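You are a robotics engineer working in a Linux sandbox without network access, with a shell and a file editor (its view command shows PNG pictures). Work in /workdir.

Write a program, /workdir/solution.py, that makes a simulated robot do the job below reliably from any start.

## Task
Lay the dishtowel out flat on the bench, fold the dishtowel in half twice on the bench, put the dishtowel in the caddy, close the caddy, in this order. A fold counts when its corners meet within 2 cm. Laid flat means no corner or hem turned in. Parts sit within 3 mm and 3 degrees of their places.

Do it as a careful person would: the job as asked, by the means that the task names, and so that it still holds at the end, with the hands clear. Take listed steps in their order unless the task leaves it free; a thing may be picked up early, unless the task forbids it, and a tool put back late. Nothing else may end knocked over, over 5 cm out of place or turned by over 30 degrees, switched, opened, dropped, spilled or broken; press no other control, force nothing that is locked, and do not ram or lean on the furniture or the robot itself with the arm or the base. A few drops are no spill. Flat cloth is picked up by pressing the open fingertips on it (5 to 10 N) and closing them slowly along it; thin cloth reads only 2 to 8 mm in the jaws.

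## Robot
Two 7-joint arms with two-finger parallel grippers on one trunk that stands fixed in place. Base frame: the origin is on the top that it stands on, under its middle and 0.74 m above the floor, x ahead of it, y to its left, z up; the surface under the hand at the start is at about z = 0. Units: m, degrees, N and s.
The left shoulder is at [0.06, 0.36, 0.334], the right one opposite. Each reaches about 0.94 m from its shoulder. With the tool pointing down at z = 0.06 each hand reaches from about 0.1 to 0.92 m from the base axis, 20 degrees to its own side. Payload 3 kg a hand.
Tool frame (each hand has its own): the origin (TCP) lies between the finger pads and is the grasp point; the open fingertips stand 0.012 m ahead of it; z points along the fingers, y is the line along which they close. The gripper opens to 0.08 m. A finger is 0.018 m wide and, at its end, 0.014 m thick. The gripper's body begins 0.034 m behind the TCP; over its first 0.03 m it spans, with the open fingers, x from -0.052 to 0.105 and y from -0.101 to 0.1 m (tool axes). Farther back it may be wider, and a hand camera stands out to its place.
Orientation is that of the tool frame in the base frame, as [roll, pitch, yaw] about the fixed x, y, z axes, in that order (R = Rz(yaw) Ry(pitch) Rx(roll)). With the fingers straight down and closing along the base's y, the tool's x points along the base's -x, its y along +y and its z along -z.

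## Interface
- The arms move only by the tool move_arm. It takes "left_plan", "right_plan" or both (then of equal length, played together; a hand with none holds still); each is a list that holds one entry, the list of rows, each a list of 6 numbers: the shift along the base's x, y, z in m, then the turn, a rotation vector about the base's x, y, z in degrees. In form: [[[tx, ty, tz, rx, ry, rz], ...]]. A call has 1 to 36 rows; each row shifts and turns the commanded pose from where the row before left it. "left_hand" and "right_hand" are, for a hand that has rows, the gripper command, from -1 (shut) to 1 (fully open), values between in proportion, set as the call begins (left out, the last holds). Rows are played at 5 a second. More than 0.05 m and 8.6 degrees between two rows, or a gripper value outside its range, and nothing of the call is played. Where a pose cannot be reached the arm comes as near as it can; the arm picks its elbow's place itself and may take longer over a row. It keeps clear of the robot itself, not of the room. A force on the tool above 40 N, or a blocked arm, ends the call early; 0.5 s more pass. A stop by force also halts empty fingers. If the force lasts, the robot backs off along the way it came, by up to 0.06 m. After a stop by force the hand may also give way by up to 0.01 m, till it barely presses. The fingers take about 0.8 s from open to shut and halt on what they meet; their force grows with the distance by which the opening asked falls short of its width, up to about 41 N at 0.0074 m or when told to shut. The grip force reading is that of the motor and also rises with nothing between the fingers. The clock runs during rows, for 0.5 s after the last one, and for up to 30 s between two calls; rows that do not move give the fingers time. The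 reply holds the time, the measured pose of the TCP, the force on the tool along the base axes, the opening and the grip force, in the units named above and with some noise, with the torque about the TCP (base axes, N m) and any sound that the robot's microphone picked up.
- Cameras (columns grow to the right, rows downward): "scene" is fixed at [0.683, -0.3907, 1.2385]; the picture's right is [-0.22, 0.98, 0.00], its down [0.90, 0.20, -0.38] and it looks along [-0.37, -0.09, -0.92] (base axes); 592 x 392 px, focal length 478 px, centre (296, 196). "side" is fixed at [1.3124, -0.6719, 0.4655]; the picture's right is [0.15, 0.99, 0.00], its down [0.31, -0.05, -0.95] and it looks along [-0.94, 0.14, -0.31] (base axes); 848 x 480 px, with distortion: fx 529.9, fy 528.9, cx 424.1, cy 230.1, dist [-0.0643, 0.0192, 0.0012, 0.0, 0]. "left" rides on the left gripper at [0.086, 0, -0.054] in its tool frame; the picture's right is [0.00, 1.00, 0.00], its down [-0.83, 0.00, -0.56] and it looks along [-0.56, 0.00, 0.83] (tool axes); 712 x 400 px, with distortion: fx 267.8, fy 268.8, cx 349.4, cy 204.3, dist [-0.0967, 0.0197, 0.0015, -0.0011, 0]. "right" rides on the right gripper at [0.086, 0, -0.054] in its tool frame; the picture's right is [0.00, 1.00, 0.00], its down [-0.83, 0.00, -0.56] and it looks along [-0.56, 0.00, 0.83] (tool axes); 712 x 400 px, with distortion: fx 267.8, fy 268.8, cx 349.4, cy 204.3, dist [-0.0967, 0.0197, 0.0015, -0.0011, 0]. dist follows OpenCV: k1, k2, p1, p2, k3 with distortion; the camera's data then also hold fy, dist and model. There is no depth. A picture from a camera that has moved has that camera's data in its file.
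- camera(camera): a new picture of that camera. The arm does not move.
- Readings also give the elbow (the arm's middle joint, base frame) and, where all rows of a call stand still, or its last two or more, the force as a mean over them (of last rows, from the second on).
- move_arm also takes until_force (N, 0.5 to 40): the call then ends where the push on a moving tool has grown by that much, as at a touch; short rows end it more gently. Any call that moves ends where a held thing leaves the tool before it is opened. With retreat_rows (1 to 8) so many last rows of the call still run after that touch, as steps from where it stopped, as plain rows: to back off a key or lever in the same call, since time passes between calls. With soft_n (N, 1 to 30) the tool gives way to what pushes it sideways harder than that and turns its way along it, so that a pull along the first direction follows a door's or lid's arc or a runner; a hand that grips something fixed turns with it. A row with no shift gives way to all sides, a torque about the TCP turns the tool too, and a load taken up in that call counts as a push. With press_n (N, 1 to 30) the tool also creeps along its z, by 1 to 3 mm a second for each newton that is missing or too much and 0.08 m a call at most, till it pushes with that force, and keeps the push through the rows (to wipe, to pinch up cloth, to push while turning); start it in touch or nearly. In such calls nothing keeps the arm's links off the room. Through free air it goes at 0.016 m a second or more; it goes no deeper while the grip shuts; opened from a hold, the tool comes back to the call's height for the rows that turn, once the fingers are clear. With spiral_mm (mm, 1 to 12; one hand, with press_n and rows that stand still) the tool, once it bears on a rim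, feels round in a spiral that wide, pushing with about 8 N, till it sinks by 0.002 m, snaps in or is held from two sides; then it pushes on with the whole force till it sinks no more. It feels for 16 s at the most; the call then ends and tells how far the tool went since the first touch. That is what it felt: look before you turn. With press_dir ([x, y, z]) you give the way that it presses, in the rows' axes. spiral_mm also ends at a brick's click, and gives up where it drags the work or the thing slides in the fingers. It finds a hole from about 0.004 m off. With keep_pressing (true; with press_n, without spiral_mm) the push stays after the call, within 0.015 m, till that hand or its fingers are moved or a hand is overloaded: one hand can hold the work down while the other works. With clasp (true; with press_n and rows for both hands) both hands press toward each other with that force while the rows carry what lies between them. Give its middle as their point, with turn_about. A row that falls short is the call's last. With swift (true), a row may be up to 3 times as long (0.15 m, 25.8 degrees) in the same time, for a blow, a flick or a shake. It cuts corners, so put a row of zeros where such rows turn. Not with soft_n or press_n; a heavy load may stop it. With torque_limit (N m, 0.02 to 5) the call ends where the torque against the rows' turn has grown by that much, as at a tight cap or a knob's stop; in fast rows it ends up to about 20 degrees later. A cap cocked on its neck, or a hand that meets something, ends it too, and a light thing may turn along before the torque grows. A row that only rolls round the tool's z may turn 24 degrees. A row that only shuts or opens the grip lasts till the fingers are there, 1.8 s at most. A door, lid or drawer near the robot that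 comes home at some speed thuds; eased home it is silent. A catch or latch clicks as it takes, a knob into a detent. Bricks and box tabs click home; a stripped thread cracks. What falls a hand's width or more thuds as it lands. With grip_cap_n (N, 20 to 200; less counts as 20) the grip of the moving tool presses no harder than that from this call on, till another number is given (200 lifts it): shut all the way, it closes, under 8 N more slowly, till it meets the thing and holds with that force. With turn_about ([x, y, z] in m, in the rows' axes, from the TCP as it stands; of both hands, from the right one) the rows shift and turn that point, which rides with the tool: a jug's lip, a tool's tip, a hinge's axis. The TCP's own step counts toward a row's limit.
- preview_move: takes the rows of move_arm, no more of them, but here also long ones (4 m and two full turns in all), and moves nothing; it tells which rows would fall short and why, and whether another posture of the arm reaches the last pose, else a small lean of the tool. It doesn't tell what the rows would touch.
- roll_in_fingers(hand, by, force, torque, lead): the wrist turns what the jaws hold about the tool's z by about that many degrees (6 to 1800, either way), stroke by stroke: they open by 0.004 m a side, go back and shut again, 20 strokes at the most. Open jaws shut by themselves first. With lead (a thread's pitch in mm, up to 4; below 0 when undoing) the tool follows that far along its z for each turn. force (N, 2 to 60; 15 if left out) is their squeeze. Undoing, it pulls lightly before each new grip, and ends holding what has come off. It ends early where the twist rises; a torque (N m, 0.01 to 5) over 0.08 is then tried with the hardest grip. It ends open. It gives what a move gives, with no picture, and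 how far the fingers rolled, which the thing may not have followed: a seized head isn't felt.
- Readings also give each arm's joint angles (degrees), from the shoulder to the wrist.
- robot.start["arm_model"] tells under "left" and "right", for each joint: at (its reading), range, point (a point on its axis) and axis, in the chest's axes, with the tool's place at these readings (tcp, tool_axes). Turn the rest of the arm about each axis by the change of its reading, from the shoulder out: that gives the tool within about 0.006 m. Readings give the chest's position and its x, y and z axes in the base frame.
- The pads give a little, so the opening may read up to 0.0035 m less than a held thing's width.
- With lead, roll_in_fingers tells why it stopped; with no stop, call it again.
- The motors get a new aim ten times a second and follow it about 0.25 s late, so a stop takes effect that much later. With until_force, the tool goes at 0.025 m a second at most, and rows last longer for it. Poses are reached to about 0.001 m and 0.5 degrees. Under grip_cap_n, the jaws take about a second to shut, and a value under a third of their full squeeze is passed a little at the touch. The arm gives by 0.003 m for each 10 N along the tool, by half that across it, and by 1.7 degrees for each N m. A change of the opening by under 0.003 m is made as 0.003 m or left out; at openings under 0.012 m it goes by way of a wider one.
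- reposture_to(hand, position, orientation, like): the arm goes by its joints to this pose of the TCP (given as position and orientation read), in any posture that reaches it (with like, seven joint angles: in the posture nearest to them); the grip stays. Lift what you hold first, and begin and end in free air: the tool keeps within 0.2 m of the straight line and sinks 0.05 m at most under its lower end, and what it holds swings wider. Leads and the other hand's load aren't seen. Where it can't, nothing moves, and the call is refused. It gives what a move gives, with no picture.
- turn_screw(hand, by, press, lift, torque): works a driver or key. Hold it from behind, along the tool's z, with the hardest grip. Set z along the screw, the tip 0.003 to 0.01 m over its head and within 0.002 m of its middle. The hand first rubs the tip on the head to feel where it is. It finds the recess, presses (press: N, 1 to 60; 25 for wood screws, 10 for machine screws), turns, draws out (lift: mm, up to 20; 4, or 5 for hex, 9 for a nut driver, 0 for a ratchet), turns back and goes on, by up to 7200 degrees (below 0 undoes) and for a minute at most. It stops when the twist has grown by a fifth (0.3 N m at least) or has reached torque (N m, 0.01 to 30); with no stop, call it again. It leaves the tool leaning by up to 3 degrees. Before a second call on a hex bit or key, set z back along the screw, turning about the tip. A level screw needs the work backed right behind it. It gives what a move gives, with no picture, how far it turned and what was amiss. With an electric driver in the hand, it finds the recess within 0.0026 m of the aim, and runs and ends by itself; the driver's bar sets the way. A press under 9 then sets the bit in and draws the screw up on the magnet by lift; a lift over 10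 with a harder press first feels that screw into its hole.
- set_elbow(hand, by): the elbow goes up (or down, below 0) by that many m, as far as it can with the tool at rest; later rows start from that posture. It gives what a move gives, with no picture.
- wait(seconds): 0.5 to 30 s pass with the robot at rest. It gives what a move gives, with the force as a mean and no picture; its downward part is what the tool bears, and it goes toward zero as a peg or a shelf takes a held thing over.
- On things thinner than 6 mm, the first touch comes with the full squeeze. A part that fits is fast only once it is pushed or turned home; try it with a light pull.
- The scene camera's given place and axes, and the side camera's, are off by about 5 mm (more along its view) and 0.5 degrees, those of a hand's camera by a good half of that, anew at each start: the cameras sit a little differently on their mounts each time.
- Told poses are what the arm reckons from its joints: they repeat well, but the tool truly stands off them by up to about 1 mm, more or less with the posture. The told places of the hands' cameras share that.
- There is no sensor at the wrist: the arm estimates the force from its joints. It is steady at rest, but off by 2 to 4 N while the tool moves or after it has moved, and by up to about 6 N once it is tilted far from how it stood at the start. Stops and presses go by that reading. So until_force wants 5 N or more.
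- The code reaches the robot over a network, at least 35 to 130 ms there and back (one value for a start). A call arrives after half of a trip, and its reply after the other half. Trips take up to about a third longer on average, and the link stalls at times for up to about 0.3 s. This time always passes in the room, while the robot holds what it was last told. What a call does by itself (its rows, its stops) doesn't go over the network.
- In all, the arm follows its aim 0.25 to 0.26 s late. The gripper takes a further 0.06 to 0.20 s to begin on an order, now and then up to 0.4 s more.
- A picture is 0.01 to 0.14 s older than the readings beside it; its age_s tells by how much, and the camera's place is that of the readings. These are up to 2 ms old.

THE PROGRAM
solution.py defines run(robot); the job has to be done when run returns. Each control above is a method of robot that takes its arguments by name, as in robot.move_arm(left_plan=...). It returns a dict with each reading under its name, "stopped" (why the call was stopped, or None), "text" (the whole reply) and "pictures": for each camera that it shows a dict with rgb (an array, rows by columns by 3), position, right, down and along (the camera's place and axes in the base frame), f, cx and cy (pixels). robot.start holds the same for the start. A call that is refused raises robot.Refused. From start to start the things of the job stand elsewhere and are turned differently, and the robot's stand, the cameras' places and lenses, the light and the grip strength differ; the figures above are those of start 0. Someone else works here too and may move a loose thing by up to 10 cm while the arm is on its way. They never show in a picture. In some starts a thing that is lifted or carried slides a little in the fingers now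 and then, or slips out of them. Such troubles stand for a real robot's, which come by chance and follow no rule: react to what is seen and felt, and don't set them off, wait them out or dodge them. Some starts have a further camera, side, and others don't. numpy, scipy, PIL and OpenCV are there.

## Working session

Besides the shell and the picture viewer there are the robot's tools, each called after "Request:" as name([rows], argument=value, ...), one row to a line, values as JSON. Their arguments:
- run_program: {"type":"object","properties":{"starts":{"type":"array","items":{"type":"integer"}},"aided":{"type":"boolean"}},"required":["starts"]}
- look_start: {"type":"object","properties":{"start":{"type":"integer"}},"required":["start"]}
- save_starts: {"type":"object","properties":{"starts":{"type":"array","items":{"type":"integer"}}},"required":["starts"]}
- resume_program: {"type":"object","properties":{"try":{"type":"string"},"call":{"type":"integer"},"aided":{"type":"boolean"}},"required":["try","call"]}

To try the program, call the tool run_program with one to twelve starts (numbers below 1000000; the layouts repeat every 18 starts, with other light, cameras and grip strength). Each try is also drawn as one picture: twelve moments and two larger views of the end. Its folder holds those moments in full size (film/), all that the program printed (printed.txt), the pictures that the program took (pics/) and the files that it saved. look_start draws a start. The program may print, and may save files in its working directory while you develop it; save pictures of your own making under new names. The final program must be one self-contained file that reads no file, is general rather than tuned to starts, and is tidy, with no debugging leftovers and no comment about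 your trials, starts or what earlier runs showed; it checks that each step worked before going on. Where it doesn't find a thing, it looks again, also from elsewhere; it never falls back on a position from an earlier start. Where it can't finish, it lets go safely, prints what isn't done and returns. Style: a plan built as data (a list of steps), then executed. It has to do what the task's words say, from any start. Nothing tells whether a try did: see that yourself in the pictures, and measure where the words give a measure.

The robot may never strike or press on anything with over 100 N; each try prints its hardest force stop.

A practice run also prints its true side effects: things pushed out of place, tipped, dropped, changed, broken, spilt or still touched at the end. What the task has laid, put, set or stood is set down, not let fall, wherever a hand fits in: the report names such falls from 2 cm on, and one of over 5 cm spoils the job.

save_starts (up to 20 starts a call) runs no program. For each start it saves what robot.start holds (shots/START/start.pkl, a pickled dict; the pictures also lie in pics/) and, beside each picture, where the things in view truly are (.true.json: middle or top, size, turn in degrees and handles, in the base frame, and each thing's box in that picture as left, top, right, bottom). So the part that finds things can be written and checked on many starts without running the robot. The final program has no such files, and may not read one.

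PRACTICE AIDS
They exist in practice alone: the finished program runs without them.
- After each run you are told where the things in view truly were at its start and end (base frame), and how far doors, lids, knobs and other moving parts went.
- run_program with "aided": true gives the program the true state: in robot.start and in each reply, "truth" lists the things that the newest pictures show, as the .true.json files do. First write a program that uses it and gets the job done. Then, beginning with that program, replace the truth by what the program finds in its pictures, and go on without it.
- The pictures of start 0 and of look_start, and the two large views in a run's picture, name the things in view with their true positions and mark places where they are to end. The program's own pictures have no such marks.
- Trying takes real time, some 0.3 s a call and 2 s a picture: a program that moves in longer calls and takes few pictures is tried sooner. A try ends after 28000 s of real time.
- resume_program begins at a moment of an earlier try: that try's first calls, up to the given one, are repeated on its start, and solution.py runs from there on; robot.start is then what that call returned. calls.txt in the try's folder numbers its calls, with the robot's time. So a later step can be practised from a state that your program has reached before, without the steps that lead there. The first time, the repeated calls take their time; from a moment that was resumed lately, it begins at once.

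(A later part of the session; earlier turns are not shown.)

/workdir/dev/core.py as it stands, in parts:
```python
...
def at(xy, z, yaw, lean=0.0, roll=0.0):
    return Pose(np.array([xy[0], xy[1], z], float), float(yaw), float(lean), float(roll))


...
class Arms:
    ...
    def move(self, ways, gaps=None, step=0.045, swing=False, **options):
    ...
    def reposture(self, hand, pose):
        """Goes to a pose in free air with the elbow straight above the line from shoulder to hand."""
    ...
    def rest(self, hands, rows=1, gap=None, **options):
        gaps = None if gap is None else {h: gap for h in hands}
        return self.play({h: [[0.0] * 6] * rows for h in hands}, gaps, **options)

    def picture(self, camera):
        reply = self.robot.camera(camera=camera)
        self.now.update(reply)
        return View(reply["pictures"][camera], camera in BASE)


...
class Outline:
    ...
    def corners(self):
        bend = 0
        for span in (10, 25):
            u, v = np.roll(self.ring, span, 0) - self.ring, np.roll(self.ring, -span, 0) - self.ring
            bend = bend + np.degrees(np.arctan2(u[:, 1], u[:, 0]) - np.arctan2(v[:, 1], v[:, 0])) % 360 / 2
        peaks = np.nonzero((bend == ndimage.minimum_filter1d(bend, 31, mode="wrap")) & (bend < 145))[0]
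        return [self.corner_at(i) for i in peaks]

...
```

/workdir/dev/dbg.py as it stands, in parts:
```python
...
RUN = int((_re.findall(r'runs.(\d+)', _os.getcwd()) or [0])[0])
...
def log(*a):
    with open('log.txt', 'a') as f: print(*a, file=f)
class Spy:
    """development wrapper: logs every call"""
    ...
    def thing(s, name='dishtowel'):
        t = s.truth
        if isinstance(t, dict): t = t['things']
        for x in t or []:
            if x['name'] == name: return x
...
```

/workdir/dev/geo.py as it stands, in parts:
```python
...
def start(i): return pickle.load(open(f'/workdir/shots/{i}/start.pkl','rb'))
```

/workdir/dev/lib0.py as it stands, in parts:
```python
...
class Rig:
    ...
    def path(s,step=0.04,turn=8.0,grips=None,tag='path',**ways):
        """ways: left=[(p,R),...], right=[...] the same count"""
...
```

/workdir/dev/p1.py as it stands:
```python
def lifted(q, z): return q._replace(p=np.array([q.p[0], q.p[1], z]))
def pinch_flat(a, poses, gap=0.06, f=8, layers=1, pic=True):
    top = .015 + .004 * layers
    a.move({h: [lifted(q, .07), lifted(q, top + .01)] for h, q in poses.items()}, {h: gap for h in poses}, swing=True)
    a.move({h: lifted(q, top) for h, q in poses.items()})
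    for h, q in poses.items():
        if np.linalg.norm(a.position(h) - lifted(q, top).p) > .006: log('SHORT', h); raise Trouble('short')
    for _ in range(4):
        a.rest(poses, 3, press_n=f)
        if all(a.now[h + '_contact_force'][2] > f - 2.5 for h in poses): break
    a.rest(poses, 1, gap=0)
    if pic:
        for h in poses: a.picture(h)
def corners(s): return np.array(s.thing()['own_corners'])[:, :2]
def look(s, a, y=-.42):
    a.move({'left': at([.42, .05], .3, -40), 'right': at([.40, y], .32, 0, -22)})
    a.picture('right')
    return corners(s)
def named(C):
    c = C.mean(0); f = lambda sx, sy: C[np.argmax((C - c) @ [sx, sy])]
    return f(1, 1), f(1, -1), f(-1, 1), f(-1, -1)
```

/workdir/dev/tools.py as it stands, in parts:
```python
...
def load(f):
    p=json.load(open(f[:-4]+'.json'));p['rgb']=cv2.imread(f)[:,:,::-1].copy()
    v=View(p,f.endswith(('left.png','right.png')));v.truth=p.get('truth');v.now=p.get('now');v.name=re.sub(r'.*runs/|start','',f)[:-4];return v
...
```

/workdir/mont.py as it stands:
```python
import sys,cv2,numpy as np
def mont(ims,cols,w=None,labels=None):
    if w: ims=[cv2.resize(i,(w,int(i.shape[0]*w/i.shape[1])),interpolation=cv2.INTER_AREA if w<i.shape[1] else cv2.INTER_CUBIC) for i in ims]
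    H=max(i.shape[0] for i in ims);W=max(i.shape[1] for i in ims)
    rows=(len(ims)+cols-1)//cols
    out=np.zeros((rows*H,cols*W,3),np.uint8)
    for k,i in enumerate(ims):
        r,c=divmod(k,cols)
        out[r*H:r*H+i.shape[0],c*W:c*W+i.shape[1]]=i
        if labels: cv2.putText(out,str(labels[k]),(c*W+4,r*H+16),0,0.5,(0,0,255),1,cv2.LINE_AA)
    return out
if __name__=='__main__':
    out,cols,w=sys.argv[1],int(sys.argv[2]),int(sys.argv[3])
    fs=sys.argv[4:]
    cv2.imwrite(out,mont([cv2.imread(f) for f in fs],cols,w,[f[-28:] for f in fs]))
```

View /workdir/m1.png

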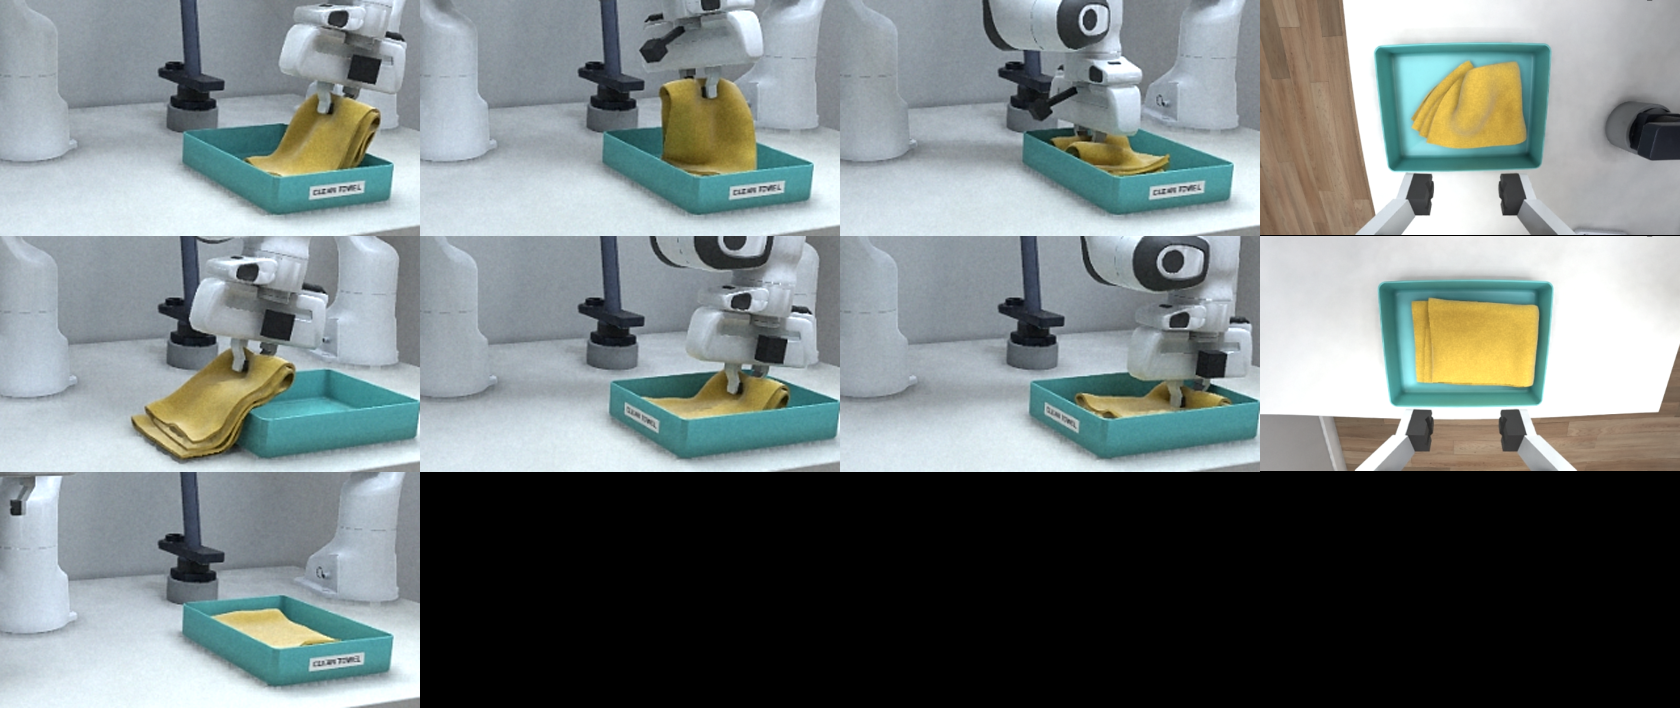

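```bash
cd /workdir; cat > dev/e11.py <<'EOF'
def show(s, tag=''):
    C = np.array(s.thing()['own_corners'])
    log(tag, (C * 1000).round().astype(int).tolist())
def run(robot):
    s = Spy(robot); a = Arms(s); a.yaw['left'] = -60
    gap, inset, roll = [(.05, -.003, 3), (.045, .016, 0), (.06, -.003, 3)][RUN - 31]
    a.picture('right'); C = corners(s); show(s)
    FL, FR, BL, BR = named(C)
    a.reposture('right', at([.36, -.58], .2, -60))
    take = gap + inset
    P = {'left': at([BL[0] + inset + gap / 2, BL[1] - .045], 0, -90, 0, roll), 'right': at([BR[0] + inset + gap / 2, BR[1] + .045], 0, -90, 0, roll)}
    a.move({h: [lifted(q, .1), lifted(q, .028)] for h, q in P.items()}, {h: gap for h in P})
    a.move({h: lifted(q, .018) for h, q in P.items()})
    a.rest(P, 5, press_n=8)
    a.rest(P, 1, gap=0)
    a.picture('left'); a.picture('right'); a.picture('side'); show(s, 'pinched')
    FL, FR, _, _ = named(corners(s)); T = {'left': FL, 'right': FR}
    dy = {'left': FL[1] - BL[1] - .006, 'right': FR[1] - BR[1] - .006}; d = np.mean(list(dy.values()))
    way = lambda h, x, z, k, r: at([T[h][0] + x, P[h].p[1] + k * d], z, -90, 0, r)
    a.move({h: [way(h, -.21, .06, .2, 0), way(h, -.15, .165 - take, .5, 0)] for h in P}, step=.025)
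    a.picture('side'); show(s, 'apex')
    a.move({h: [way(h, -.1, .075, .8, -8), way(h, -take, .033, 1, -12)] for h in P}, step=.025)
    a.picture('side'); a.picture('left'); show(s, 'down')
    a.rest(P, 1, gap=.05)
    a.move({h: [way(h, -take + .02, .05, 1, 0), way(h, -take + .035, .09, 1, 0)] for h in P})
    a.move({'left': at([.42, .1], .3, -40), 'right': at([.45, -.42], .25, 0, -22)})
    a.picture('side'); a.picture('right'); show(s, 'end')
EOF
cat dev/core.py dev/dbg.py dev/p1.py dev/e11.py > solution.py
```

```text
(no output)
```

Request:
resume_program(try="runs/012_start12", call=84, aided=true)

```text
start 12: the program ran to its end; ended at 178 s after 19 calls; force stops 0; side effects: none; picture: runs/031_start12/film.png
truly, at the start (base frame, m): dishtowel middle [0.055, -0.812, 0.019], its own corners [[0.084, -0.898, 0.003], [0.165, -0.741, 0.003], [-0.03, -0.714, 0.003], [-0.026, -0.953, 0.003]], 32% lying open; bench top [0.152, -0.335, 0.0], turned 90.0 degrees; towel box top [0.342, -0.04, 0.004], turned 90.0 degrees; caddy lid middle [0.388, -0.76, 0.018], turned 90.0 degrees; caddy middle [0.342, -0.04, 0.028], turned 90.0 degrees
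truly, at the end (base frame, m): dishtowel middle [0.452, -0.422, 0.006], its own corners [[0.532, -0.227, 0.009], [0.517, -0.633, 0.007], [0.522, -0.628, 0.003], [0.524, -0.213, 0.003]], 52% lying open; bench top [0.152, -0.335, 0.0], turned 90.0 degrees; towel box top [0.342, -0.04, 0.004], turned 90.0 degrees; caddy lid middle [0.388, -0.76, 0.018], turned 90.0 degrees; caddy middle [0.342, -0.04, 0.028], turned 90.0 degrees
```

Request:
resume_program(try="runs/012_start12", call=84, aided=true)

```text
start 12: the program ran to its end; ended at 177 s after 19 calls; force stops 0; side effects: none; picture: runs/032_start12/film.png
truly, at the start (base frame, m): dishtowel middle [0.055, -0.812, 0.019], its own corners [[0.084, -0.898, 0.003], [0.165, -0.741, 0.003], [-0.03, -0.714, 0.003], [-0.026, -0.953, 0.003]], 32% lying open; bench top [0.152, -0.335, 0.0], turned 90.0 degrees; towel box top [0.342, -0.04, 0.004], turned 90.0 degrees; caddy lid middle [0.388, -0.76, 0.018], turned 90.0 degrees; caddy middle [0.342, -0.04, 0.028], turned 90.0 degrees
truly, at the end (base frame, m): dishtowel middle [0.44, -0.422, 0.008], its own corners [[0.427, -0.219, 0.015], [0.419, -0.63, 0.017], [0.521, -0.627, 0.003], [0.52, -0.213, 0.003]], 50% lying open; bench top [0.152, -0.335, 0.0], turned 90.0 degrees; towel box top [0.342, -0.04, 0.004], turned 90.0 degrees; caddy lid middle [0.388, -0.76, 0.018], turned 90.0 degrees; caddy middle [0.342, -0.04, 0.028], turned 90.0 degrees
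```

Request:
resume_program(try="runs/012_start12", call=84, aided=true)

```text
start 12: the program ran to its end; ended at 174 s after 19 calls; force stops 0; side effects: none; picture: runs/033_start12/film.png
truly, at the start (base frame, m): dishtowel middle [0.055, -0.812, 0.019], its own corners [[0.084, -0.898, 0.003], [0.165, -0.741, 0.003], [-0.03, -0.714, 0.003], [-0.026, -0.953, 0.003]], 32% lying open; bench top [0.152, -0.335, 0.0], turned 90.0 degrees; towel box top [0.342, -0.04, 0.004], turned 90.0 degrees; caddy lid middle [0.388, -0.76, 0.018], turned 90.0 degrees; caddy middle [0.342, -0.04, 0.028], turned 90.0 degrees
truly, at the end (base frame, m): dishtowel middle [0.437, -0.419, 0.007], its own corners [[0.454, -0.216, 0.015], [0.432, -0.629, 0.015], [0.513, -0.624, 0.003], [0.512, -0.208, 0.003]], 51% lying open; bench top [0.152, -0.335, 0.0], turned 90.0 degrees; towel box top [0.342, -0.04, 0.004], turned 90.0 degrees; caddy lid middle [0.388, -0.76, 0.018], turned 90.0 degrees; caddy middle [0.342, -0.04, 0.028], turned 90.0 degrees
```

```bash
cd /workdir; for r in 031 032 033; do ./lg ${r}_start12 150 | grep -v 'pic\|j[-0-9]* *$' ; done; python3 -c "
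import sys;sys.path.insert(0,'dev')
from tools import *
V=[load(f) for r in ('031','032','033') for i,f in enumerate(sorted(glob.glob(f'runs/{r}_start12/v*.png'))) if i in (1,4,5,6,8)]
I=[cv2.convertScaleAbs(v.rgb[150:330,230:550,::-1] if 'side' in v.name else v.rgb[:,:,::-1],alpha=1.3) for v in V if 'scene' not in v.name]
cv2.imwrite('m1.png',mont(I,5,360))"
```

```text
 [[244,-205,4],[242,-616,4],[534,-625,3],[534,-221,3]]
[2 t=154.7] R[0.36,-0.58,0.2] F-0.8 g60.0/0 j40 hand=right 
[5 t=161.1] L[0.266,-0.25,0.016] F7.3 T[0.06,0.05] g49.5/0 j38 R[0.264,-0.571,0.016] F7.2 T[-0.12,0.22] g50.0/0 j117 press_n=8 
pinched [[249,-213,4],[242,-611,3],[518,-629,3],[522,-214,3]]
apex [[357,-217,98],[342,-614,91],[518,-629,3],[522,-214,3]]
down [[457,-227,21],[443,-626,17],[523,-628,3],[524,-213,3]]
end [[532,-227,9],[517,-633,7],[522,-628,3],[524,-213,3]]
 [[244,-205,4],[242,-616,4],[534,-625,3],[534,-221,3]]
[2 t=154.7] R[0.36,-0.58,0.2] F-0.8 g60.0/0 j40 hand=right 
[5 t=160.8] L[0.283,-0.25,0.016] F8.0 T[-0.03,-0.17] g44.5/0 j38 R[0.28,-0.57,0.016] F8.7 T[-0.09,0.23] g45.0/0 j-2 press_n=8 
pinched [[253,-209,7],[249,-612,3],[518,-627,3],[520,-213,3]]
apex [[353,-213,64],[349,-619,58],[518,-627,3],[520,-213,3]]
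down [[427,-221,16],[419,-628,15],[521,-627,3],[520,-213,3]]
end [[427,-219,15],[419,-630,17],[521,-627,3],[520,-213,3]]
 [[244,-205,4],[242,-616,4],[534,-625,3],[534,-221,3]]
[2 t=154.7] R[0.36,-0.58,0.2] F-0.8 g60.0/0 j40 hand=right 
[5 t=160.3] L[0.272,-0.25,0.016] F9.2 T[0.2,0.32] g59.7/1 j38 R[0.268,-0.571,0.016] F6.4 T[-0.29,0.52] g60.0/0 j15 press_n=8 
pinched [[251,-214,6],[257,-614,6],[509,-623,3],[512,-208,3]]
apex [[348,-212,93],[338,-615,84],[510,-623,3],[512,-208,3]]
down [[443,-218,23],[430,-623,20],[514,-624,3],[512,-208,3]]
end [[454,-216,15],[432,-629,15],[513,-624,3],[512,-208,3]]
```

View /workdir/m1.png

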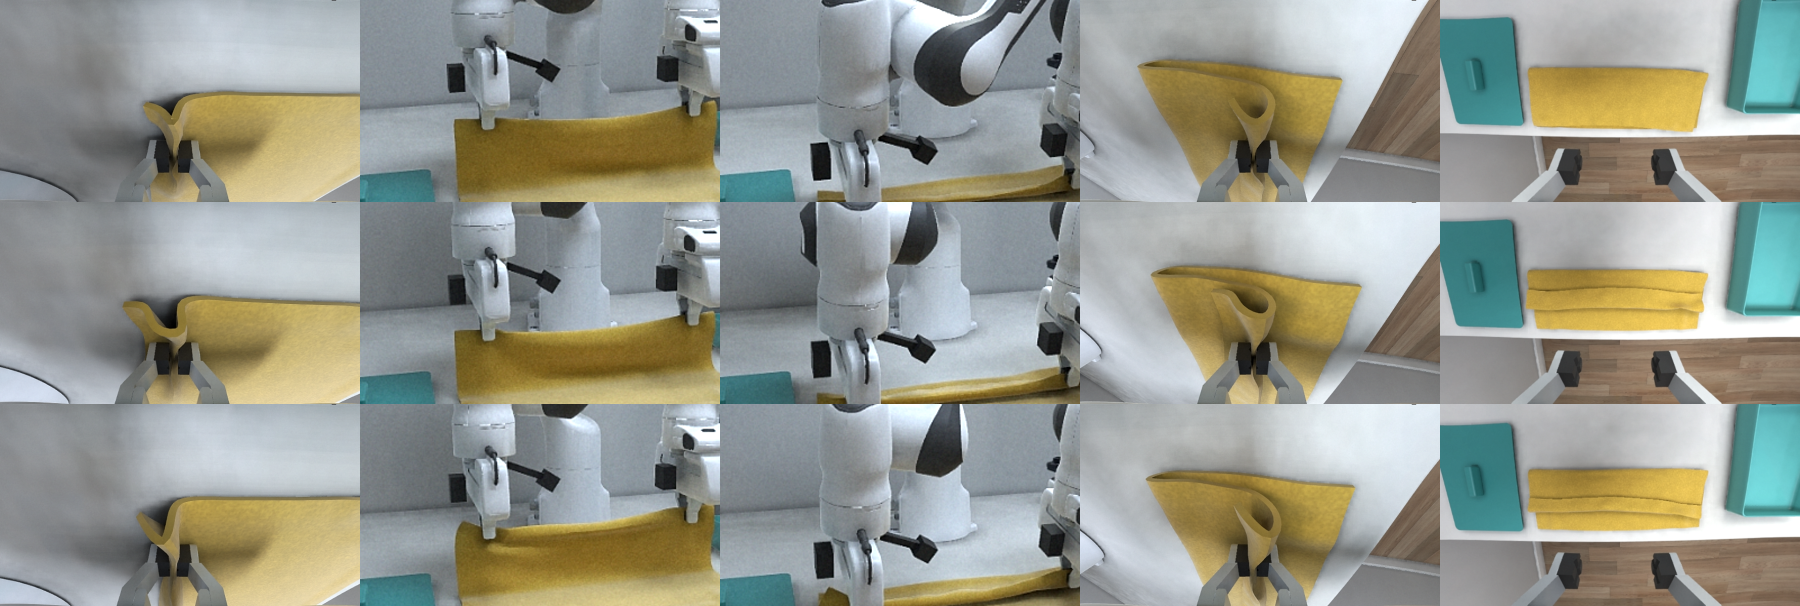

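```bash
cd /workdir; python3 -c "
import pickle,json,glob,numpy as np
for s in range(18):
    S=pickle.load(open(f'shots/{s}/start.pkl','rb'))
    T=json.load(open(glob.glob(f'shots/{s}/pics/*scene.true.json')[0]))['things']
    d={t['name']:t for t in T}
    C=np.array(d['dishtowel']['corners']) if 'dishtowel' in d else np.zeros((1,3))
    print(s,np.round(S['left_position'],2),np.round(S['left_orientation']),np.round(S['right_position'],2),np.round(S['right_orientation']),C.min(0)[:2],C.max(0)[:2],d['bench']['top'][1]-.745 if 'bench' in d else None, d.get('caddy',{}).get('yaw'))
print([k for k in S.keys()]); print(S['arm_model']['right']['range'])
"
```

```text
0 [ 0.53 -0.03  0.35] [ 180.    0. -180.] [ 0.07 -0.78  0.31] [180.  -0. 180.] [-0.042 -0.935] [ 0.211 -0.671] -1.08 90.0
1 [ 0.48 -0.03  0.34] [-180.    0. -180.] [ 0.35 -0.4   0.31] [180.   0. 180.] [-0.04  -0.878] [ 0.159 -0.612] -0.98 90.0
2 [ 0.66 -0.    0.25] [-180.    0. -180.] [ 0.41 -0.55  0.31] [ 180.    0. -180.] [ 0.001 -0.801] [ 0.22  -0.583] -0.98 90.0
3 [ 0.59 -0.01  0.29] [-180.    0. -180.] [ 0.37 -0.53  0.32] [180.   0. 180.] [-0.061 -0.905] [ 0.177 -0.645] -1.08 90.0
4 [ 0.56 -0.05  0.28] [-180.    0.  180.] [ 0.37 -0.56  0.31] [-180.    0. -180.] [-0.015 -0.953] [ 0.182 -0.737] -1.08 90.0
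5 [ 0.53 -0.08  0.35] [ 180.    0. -180.] [ 0.07 -0.78  0.33] [-180.    0. -180.] [-0.014 -1.059] [ 0.187 -0.807] -1.08 90.0
6 [ 0.53 -0.09  0.3 ] [ 180.    0. -180.] [ 0.07 -0.78  0.34] [-180.    0.  180.] [-0.017 -0.839] [ 0.206 -0.614] -0.98 90.0
7 [ 0.56 -0.03  0.32] [ 180.    0. -180.] [ 0.38 -0.55  0.3 ] [ 180.    0. -180.] [ 0.024 -0.832] [ 0.223 -0.617] -0.98 90.0
8 [ 0.6  -0.01  0.3 ] [-180.    0. -180.] [ 0.07 -0.78  0.31] [-180.    0. -180.] [-0.038 -0.949] [ 0.17  -0.715] -1.08 90.0
9 [ 0.56 -0.05  0.32] [ 180.    0. -180.] [ 0.38 -0.53  0.31] [180.   0. 180.] [-0.061 -0.967] [ 0.177 -0.744] -1.08 90.0
10 [ 0.48 -0.08  0.24] [-180.    0.  180.] [ 0.35 -0.52  0.29] [-180.    0. -180.] [-0.034 -0.918] [ 0.164 -0.691] -0.98 90.0
11 [ 0.51 -0.05  0.33] [-180.    0.  180.] [ 0.36 -0.53  0.3 ] [ 180.    0. -180.] [-0.012 -0.957] [ 0.187 -0.72 ] -1.08 90.0
12 [ 0.59 -0.01  0.28] [-180.    0. -180.] [ 0.44 -0.49  0.34] [-180.    0.  180.] [-0.03  -0.953] [ 0.145 -0.714] -1.08 90.0
13 [ 0.58 -0.07  0.34] [ 180.    0. -180.] [ 0.07 -0.78  0.3 ] [-180.    0. -180.] [-0.001 -0.971] [ 0.189 -0.745] -1.08 90.0
14 [ 0.55 -0.08  0.35] [-180.    0.  180.] [ 0.07 -0.78  0.26] [180.   0. 180.] [-0.042 -0.987] [ 0.154 -0.734] -1.08 90.0
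15 [ 0.48 -0.01  0.35] [180.   0. 180.] [ 0.07 -0.78  0.33] [ 180.    0. -180.] [-0.003 -0.913] [ 0.219 -0.692] -0.98 90.0
16 [ 0.58 -0.1   0.25] [-180.    0. -180.] [ 0.07 -0.78  0.27] [-180.    0.  180.] [-0.043 -0.975] [ 0.153 -0.737] -1.08 90.0
17 [ 0.55 -0.11  0.3 ] [ 180.    0. -180.] [ 0.07 -0.78  0.29] [180.   0. 180.] [ 0.001 -0.956] [ 0.201 -0.742] -1.08 90.0
['stopped', 'text', 'time', 'left_position', 'left_orientation', 'left_contact_force', 'left_torque', 'left_finger_gap', 'left_finger_force', 'left_joint angles', 'left_elbow', 'right_position', 'right_orientation', 'right_contact_force', 'right_torque', 'right_finger_gap', 'right_finger_force', 'right_joint angles', 'right_elbow', 'chest position', 'chest axes', 'pictures', 'arm_model']
[[-164.0, 164.0], [-99.0, 99.0], [-164.0, 164.0], [6.0, 174.0], [-164.0, 164.0], [-33.0, 179.0], [-209.0, 119.0]]
```

```bash
cd /workdir; ./lg 011_start3 150 | grep -v ' pic ' | head -70; grep -h "left the tool" runs/*/log.txt | cut -c1-220 | head -5; grep -l "left the tool" runs/*/log.txt
```

```text
[1 t=3.2] L[0.449,0.15,0.3] F-0.5 g80.0/0 R[0.094,-0.778,0.279] F-0.1 g80.0/0  
first [-0.063 -0.884] 1.886310012177439
[3 t=5.6] R[-0.019,-0.86,0.05] F1.8 g60.0/0 
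[4 t=6.8] R[-0.019,-0.859,0.045] F2.4 T[-0.13,0.24] g60.0/0 press_n=8 
[5 t=7.9] R[-0.019,-0.859,0.041] F3.6 T[0.02,-0.02] g60.0/0 press_n=8 
[6 t=9.1] R[-0.019,-0.859,0.038] F2.7 T[0.09,0.12] g60.0/0 press_n=8 
[7 t=10.3] R[-0.019,-0.859,0.034] F3.9 T[-0.1,0.19] g60.0/0 press_n=8 
[8 t=11.6] R[-0.019,-0.858,0.034] F1.6 g0.0/20 
[10 t=12.4] R[-0.019,-0.858,0.063] F0.5 g0.0/20  
first [-0.011 -0.644] 2.972868458828086
[11 t=16.1] R[0.01,-0.691,0.051] F3.0 g60.4/0 
[12 t=17.2] R[0.01,-0.691,0.048] F1.4 T[-0.18,0.14] g60.4/0 press_n=8 
[13 t=18.4] R[0.01,-0.69,0.045] F2.2 T[-0.16,0.07] g60.4/0 press_n=8 
[14 t=19.6] R[0.01,-0.691,0.041] F1.3 T[-0.21,0.15] g60.4/0 press_n=8 
[15 t=20.7] R[0.01,-0.691,0.038] F2.2 T[-0.12,0.2] g60.4/0 press_n=8 
[16 t=22.1] R[0.01,-0.691,0.038] F2.1 g0.0/20 
[18 t=22.9] R[0.01,-0.691,0.067] F0.5 g0.0/19  
first [ 0.177 -0.72 ] 8.274517876806788
[19 t=25.5] R[0.128,-0.717,0.05] F1.8 g60.1/0 
[20 t=26.6] R[0.127,-0.717,0.047] F0.9 T[-0.11,0.13] g60.1/0 press_n=8 
[21 t=27.8] R[0.127,-0.717,0.044] F2.7 T[-0.22,0.16] g60.1/0 press_n=8 
[22 t=29.0] R[0.127,-0.717,0.04] F1.5 T[-0.19,-0.01] g60.1/0 press_n=8 
[23 t=30.1] R[0.127,-0.717,0.036] F2.9 T[-0.08,0.28] g60.1/0 press_n=8 
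[24 t=31.9] R[0.126,-0.717,0.036] F3.7 g6.9/17 
[26 t=32.7] R[0.127,-0.717,0.066] F0.5 g6.7/16  
[27 t=38.1] R[0.379,-0.21,0.499] F0.3 g5.4/25  
[28 t=39.0] R[0.379,-0.211,0.499] F0.1 g5.4/25  
hang 0.45586318176823454
[30 t=42.7] R[0.379,-0.675,0.101] F0.2 g5.6/26  
[31 t=45.0] L[0.38,-0.2,0.24] F0.2 g80.0/0  
tip [ 0.367 -0.271] 1.950965031193959 -99.28417000700249
[33 t=48.0] L[0.359,-0.321,0.03] F1.2 g60.0/0 
[34 t=49.2] L[0.359,-0.32,0.024] F0.4 T[-0.17,-0.09] g60.0/0 press_n=8 
[35 t=50.4] L[0.359,-0.322,0.018] F6.2 T[-0.08,0.0] g59.8/0 press_n=8 
[36 t=52.5] L[0.359,-0.322,0.018] F6.6 g6.5/18 
[38 t=53.5] L[0.358,-0.321,0.044] F0.1 g5.8/16  
[39 t=55.5] L[0.47,-0.22,0.311] F-1.2 g5.8/16 R[0.47,-0.549,0.31] F2.1 g5.6/26  
[40 t=59.0] R[0.47,-0.613,0.31] F1.5 g5.6/25 until_force=5 TOUCH
span 0.3841
[42 t=62.4] L[0.26,-0.22,0.046] F0.3 g5.6/16 R[0.26,-0.604,0.046] F2.8 g5.6/25  
[43 t=63.1] R[0.26,-0.605,0.028] F7.4 g5.6/25  
[44 t=64.9] R[0.26,-0.605,0.029] F2.5 g59.4/0 
[45 t=66.1] R[0.26,-0.604,0.118] F1.1 g59.5/0  
[46 t=68.8] R[0.44,-0.481,0.281] F1.6 g59.5/0  
  cand [ 0.403 -0.529] flaw 1.6 dist 0.341 seen 0.92 aim -2
  cand [ 0.26  -0.183] flaw 5.1 dist 0.037 seen 0.91 aim -3
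WAY back
[48 t=72.9] R[0.358,-0.509,0.03] F0.8 g59.5/0 
[49 t=74.1] R[0.357,-0.509,0.024] F2.1 T[-0.13,0.26] g59.5/0 press_n=8 
[50 t=75.2] R[0.357,-0.509,0.021] F2.7 T[-0.05,0.21] g59.5/0 press_n=8 
[51 t=76.4] R[0.357,-0.509,0.019] F4.5 T[-0.03,0.28] g59.5/0 press_n=8 
[52 t=77.6] R[0.357,-0.509,0.018] F8.4 T[-0.07,0.31] g59.5/0 press_n=8 
[53 t=80.1] R[0.357,-0.509,0.018] F9.8 g4.0/25 
[55 t=81.7] R[0.357,-0.509,0.046] F0.4 g4.0/25  
[56 t=83.3] L[0.401,-0.22,0.179] F-0.1 g5.4/15 R[0.399,-0.521,0.201] F0.7 g3.7/25  
[57 t=84.8] L[0.479,-0.219,0.34] F-1.2 g5.4/15 R[0.48,-0.519,0.34] F1.7 g3.7/25  
[58 t=86.4] R[0.481,-0.535,0.34] F1.4 g3.7/25 until_force=5 TOUCH
span 0.3065
[60 t=91.3] L[0.25,-0.24,0.035] F1.1 g5.4/15 R[0.25,-0.548,0.035] F2.4 g3.7/25  
[61 t=92.2] L[0.25,-0.24,0.028] F0.3 g5.4/15 R[0.25,-0.548,0.029] F3.1 g3.7/25  
[62 t=93.5] L[0.25,-0.24,0.028] F0.3 g60.4/0 R[0.25,-0.547,0.028] F2.2 g60.3/0 
[63 t=98.5] L[0.25,-0.24,0.12] F0.7 g60.4/0 R[0.25,-0.548,0.114] F1.3 g60.3/0   right hand out of reach,approached as far as the arm can: row 3 (row 3
[64 t=102.5] L[0.42,0.049,0.3] F-0.2 g60.4/0 R[0.38,-0.42,0.32] F1.7 g60.3/0  
[13 t=38.5 rt=178] L[0.459, -0.199, 0.315] F-0.4 g0.0/34 R[0.46, -0.53, 0.32] F-1.8 g4.3/44  STOP in row 9 (left hand): the held thing left the tool; the commanded p
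[24 t=66.2 rt=282] L[0.495, -0.26, 0.334] F0.1 g0.0/35 R[0.496, -0.537, 0.331] F-1.5 g0.0/34  STOP in row 12 (right hand): the held thing left the tool; the commanded
[24 t=59.5 rt=277] L[0.496, -0.26, 0.336] F-1.4 g6.4/13 R[0.497, -0.539, 0.334] F0.9 g0.0/19  STOP in row 12 (right hand): the held thing left the tool; the commanded
[24 t=58.2 rt=284] L[0.5, -0.26, 0.34] F0.6 g4.0/26 R[0.501, -0.539, 0.338] F-0.7 g0.0/21  STOP in row 12 (right hand): the held thing left the tool; the commanded
[6 t=15.5 rt=51] R[0.087, -0.748, 0.231] F-1.0 g0.0/23  STOP in row 8 (right hand): the held thing left the tool; the commanded 
runs/006_start12/log.txt
runs/006_start17/log.txt
runs/006_start4/log.txt
runs/006_start6/log.txt
runs/009_start4/log.txt
```

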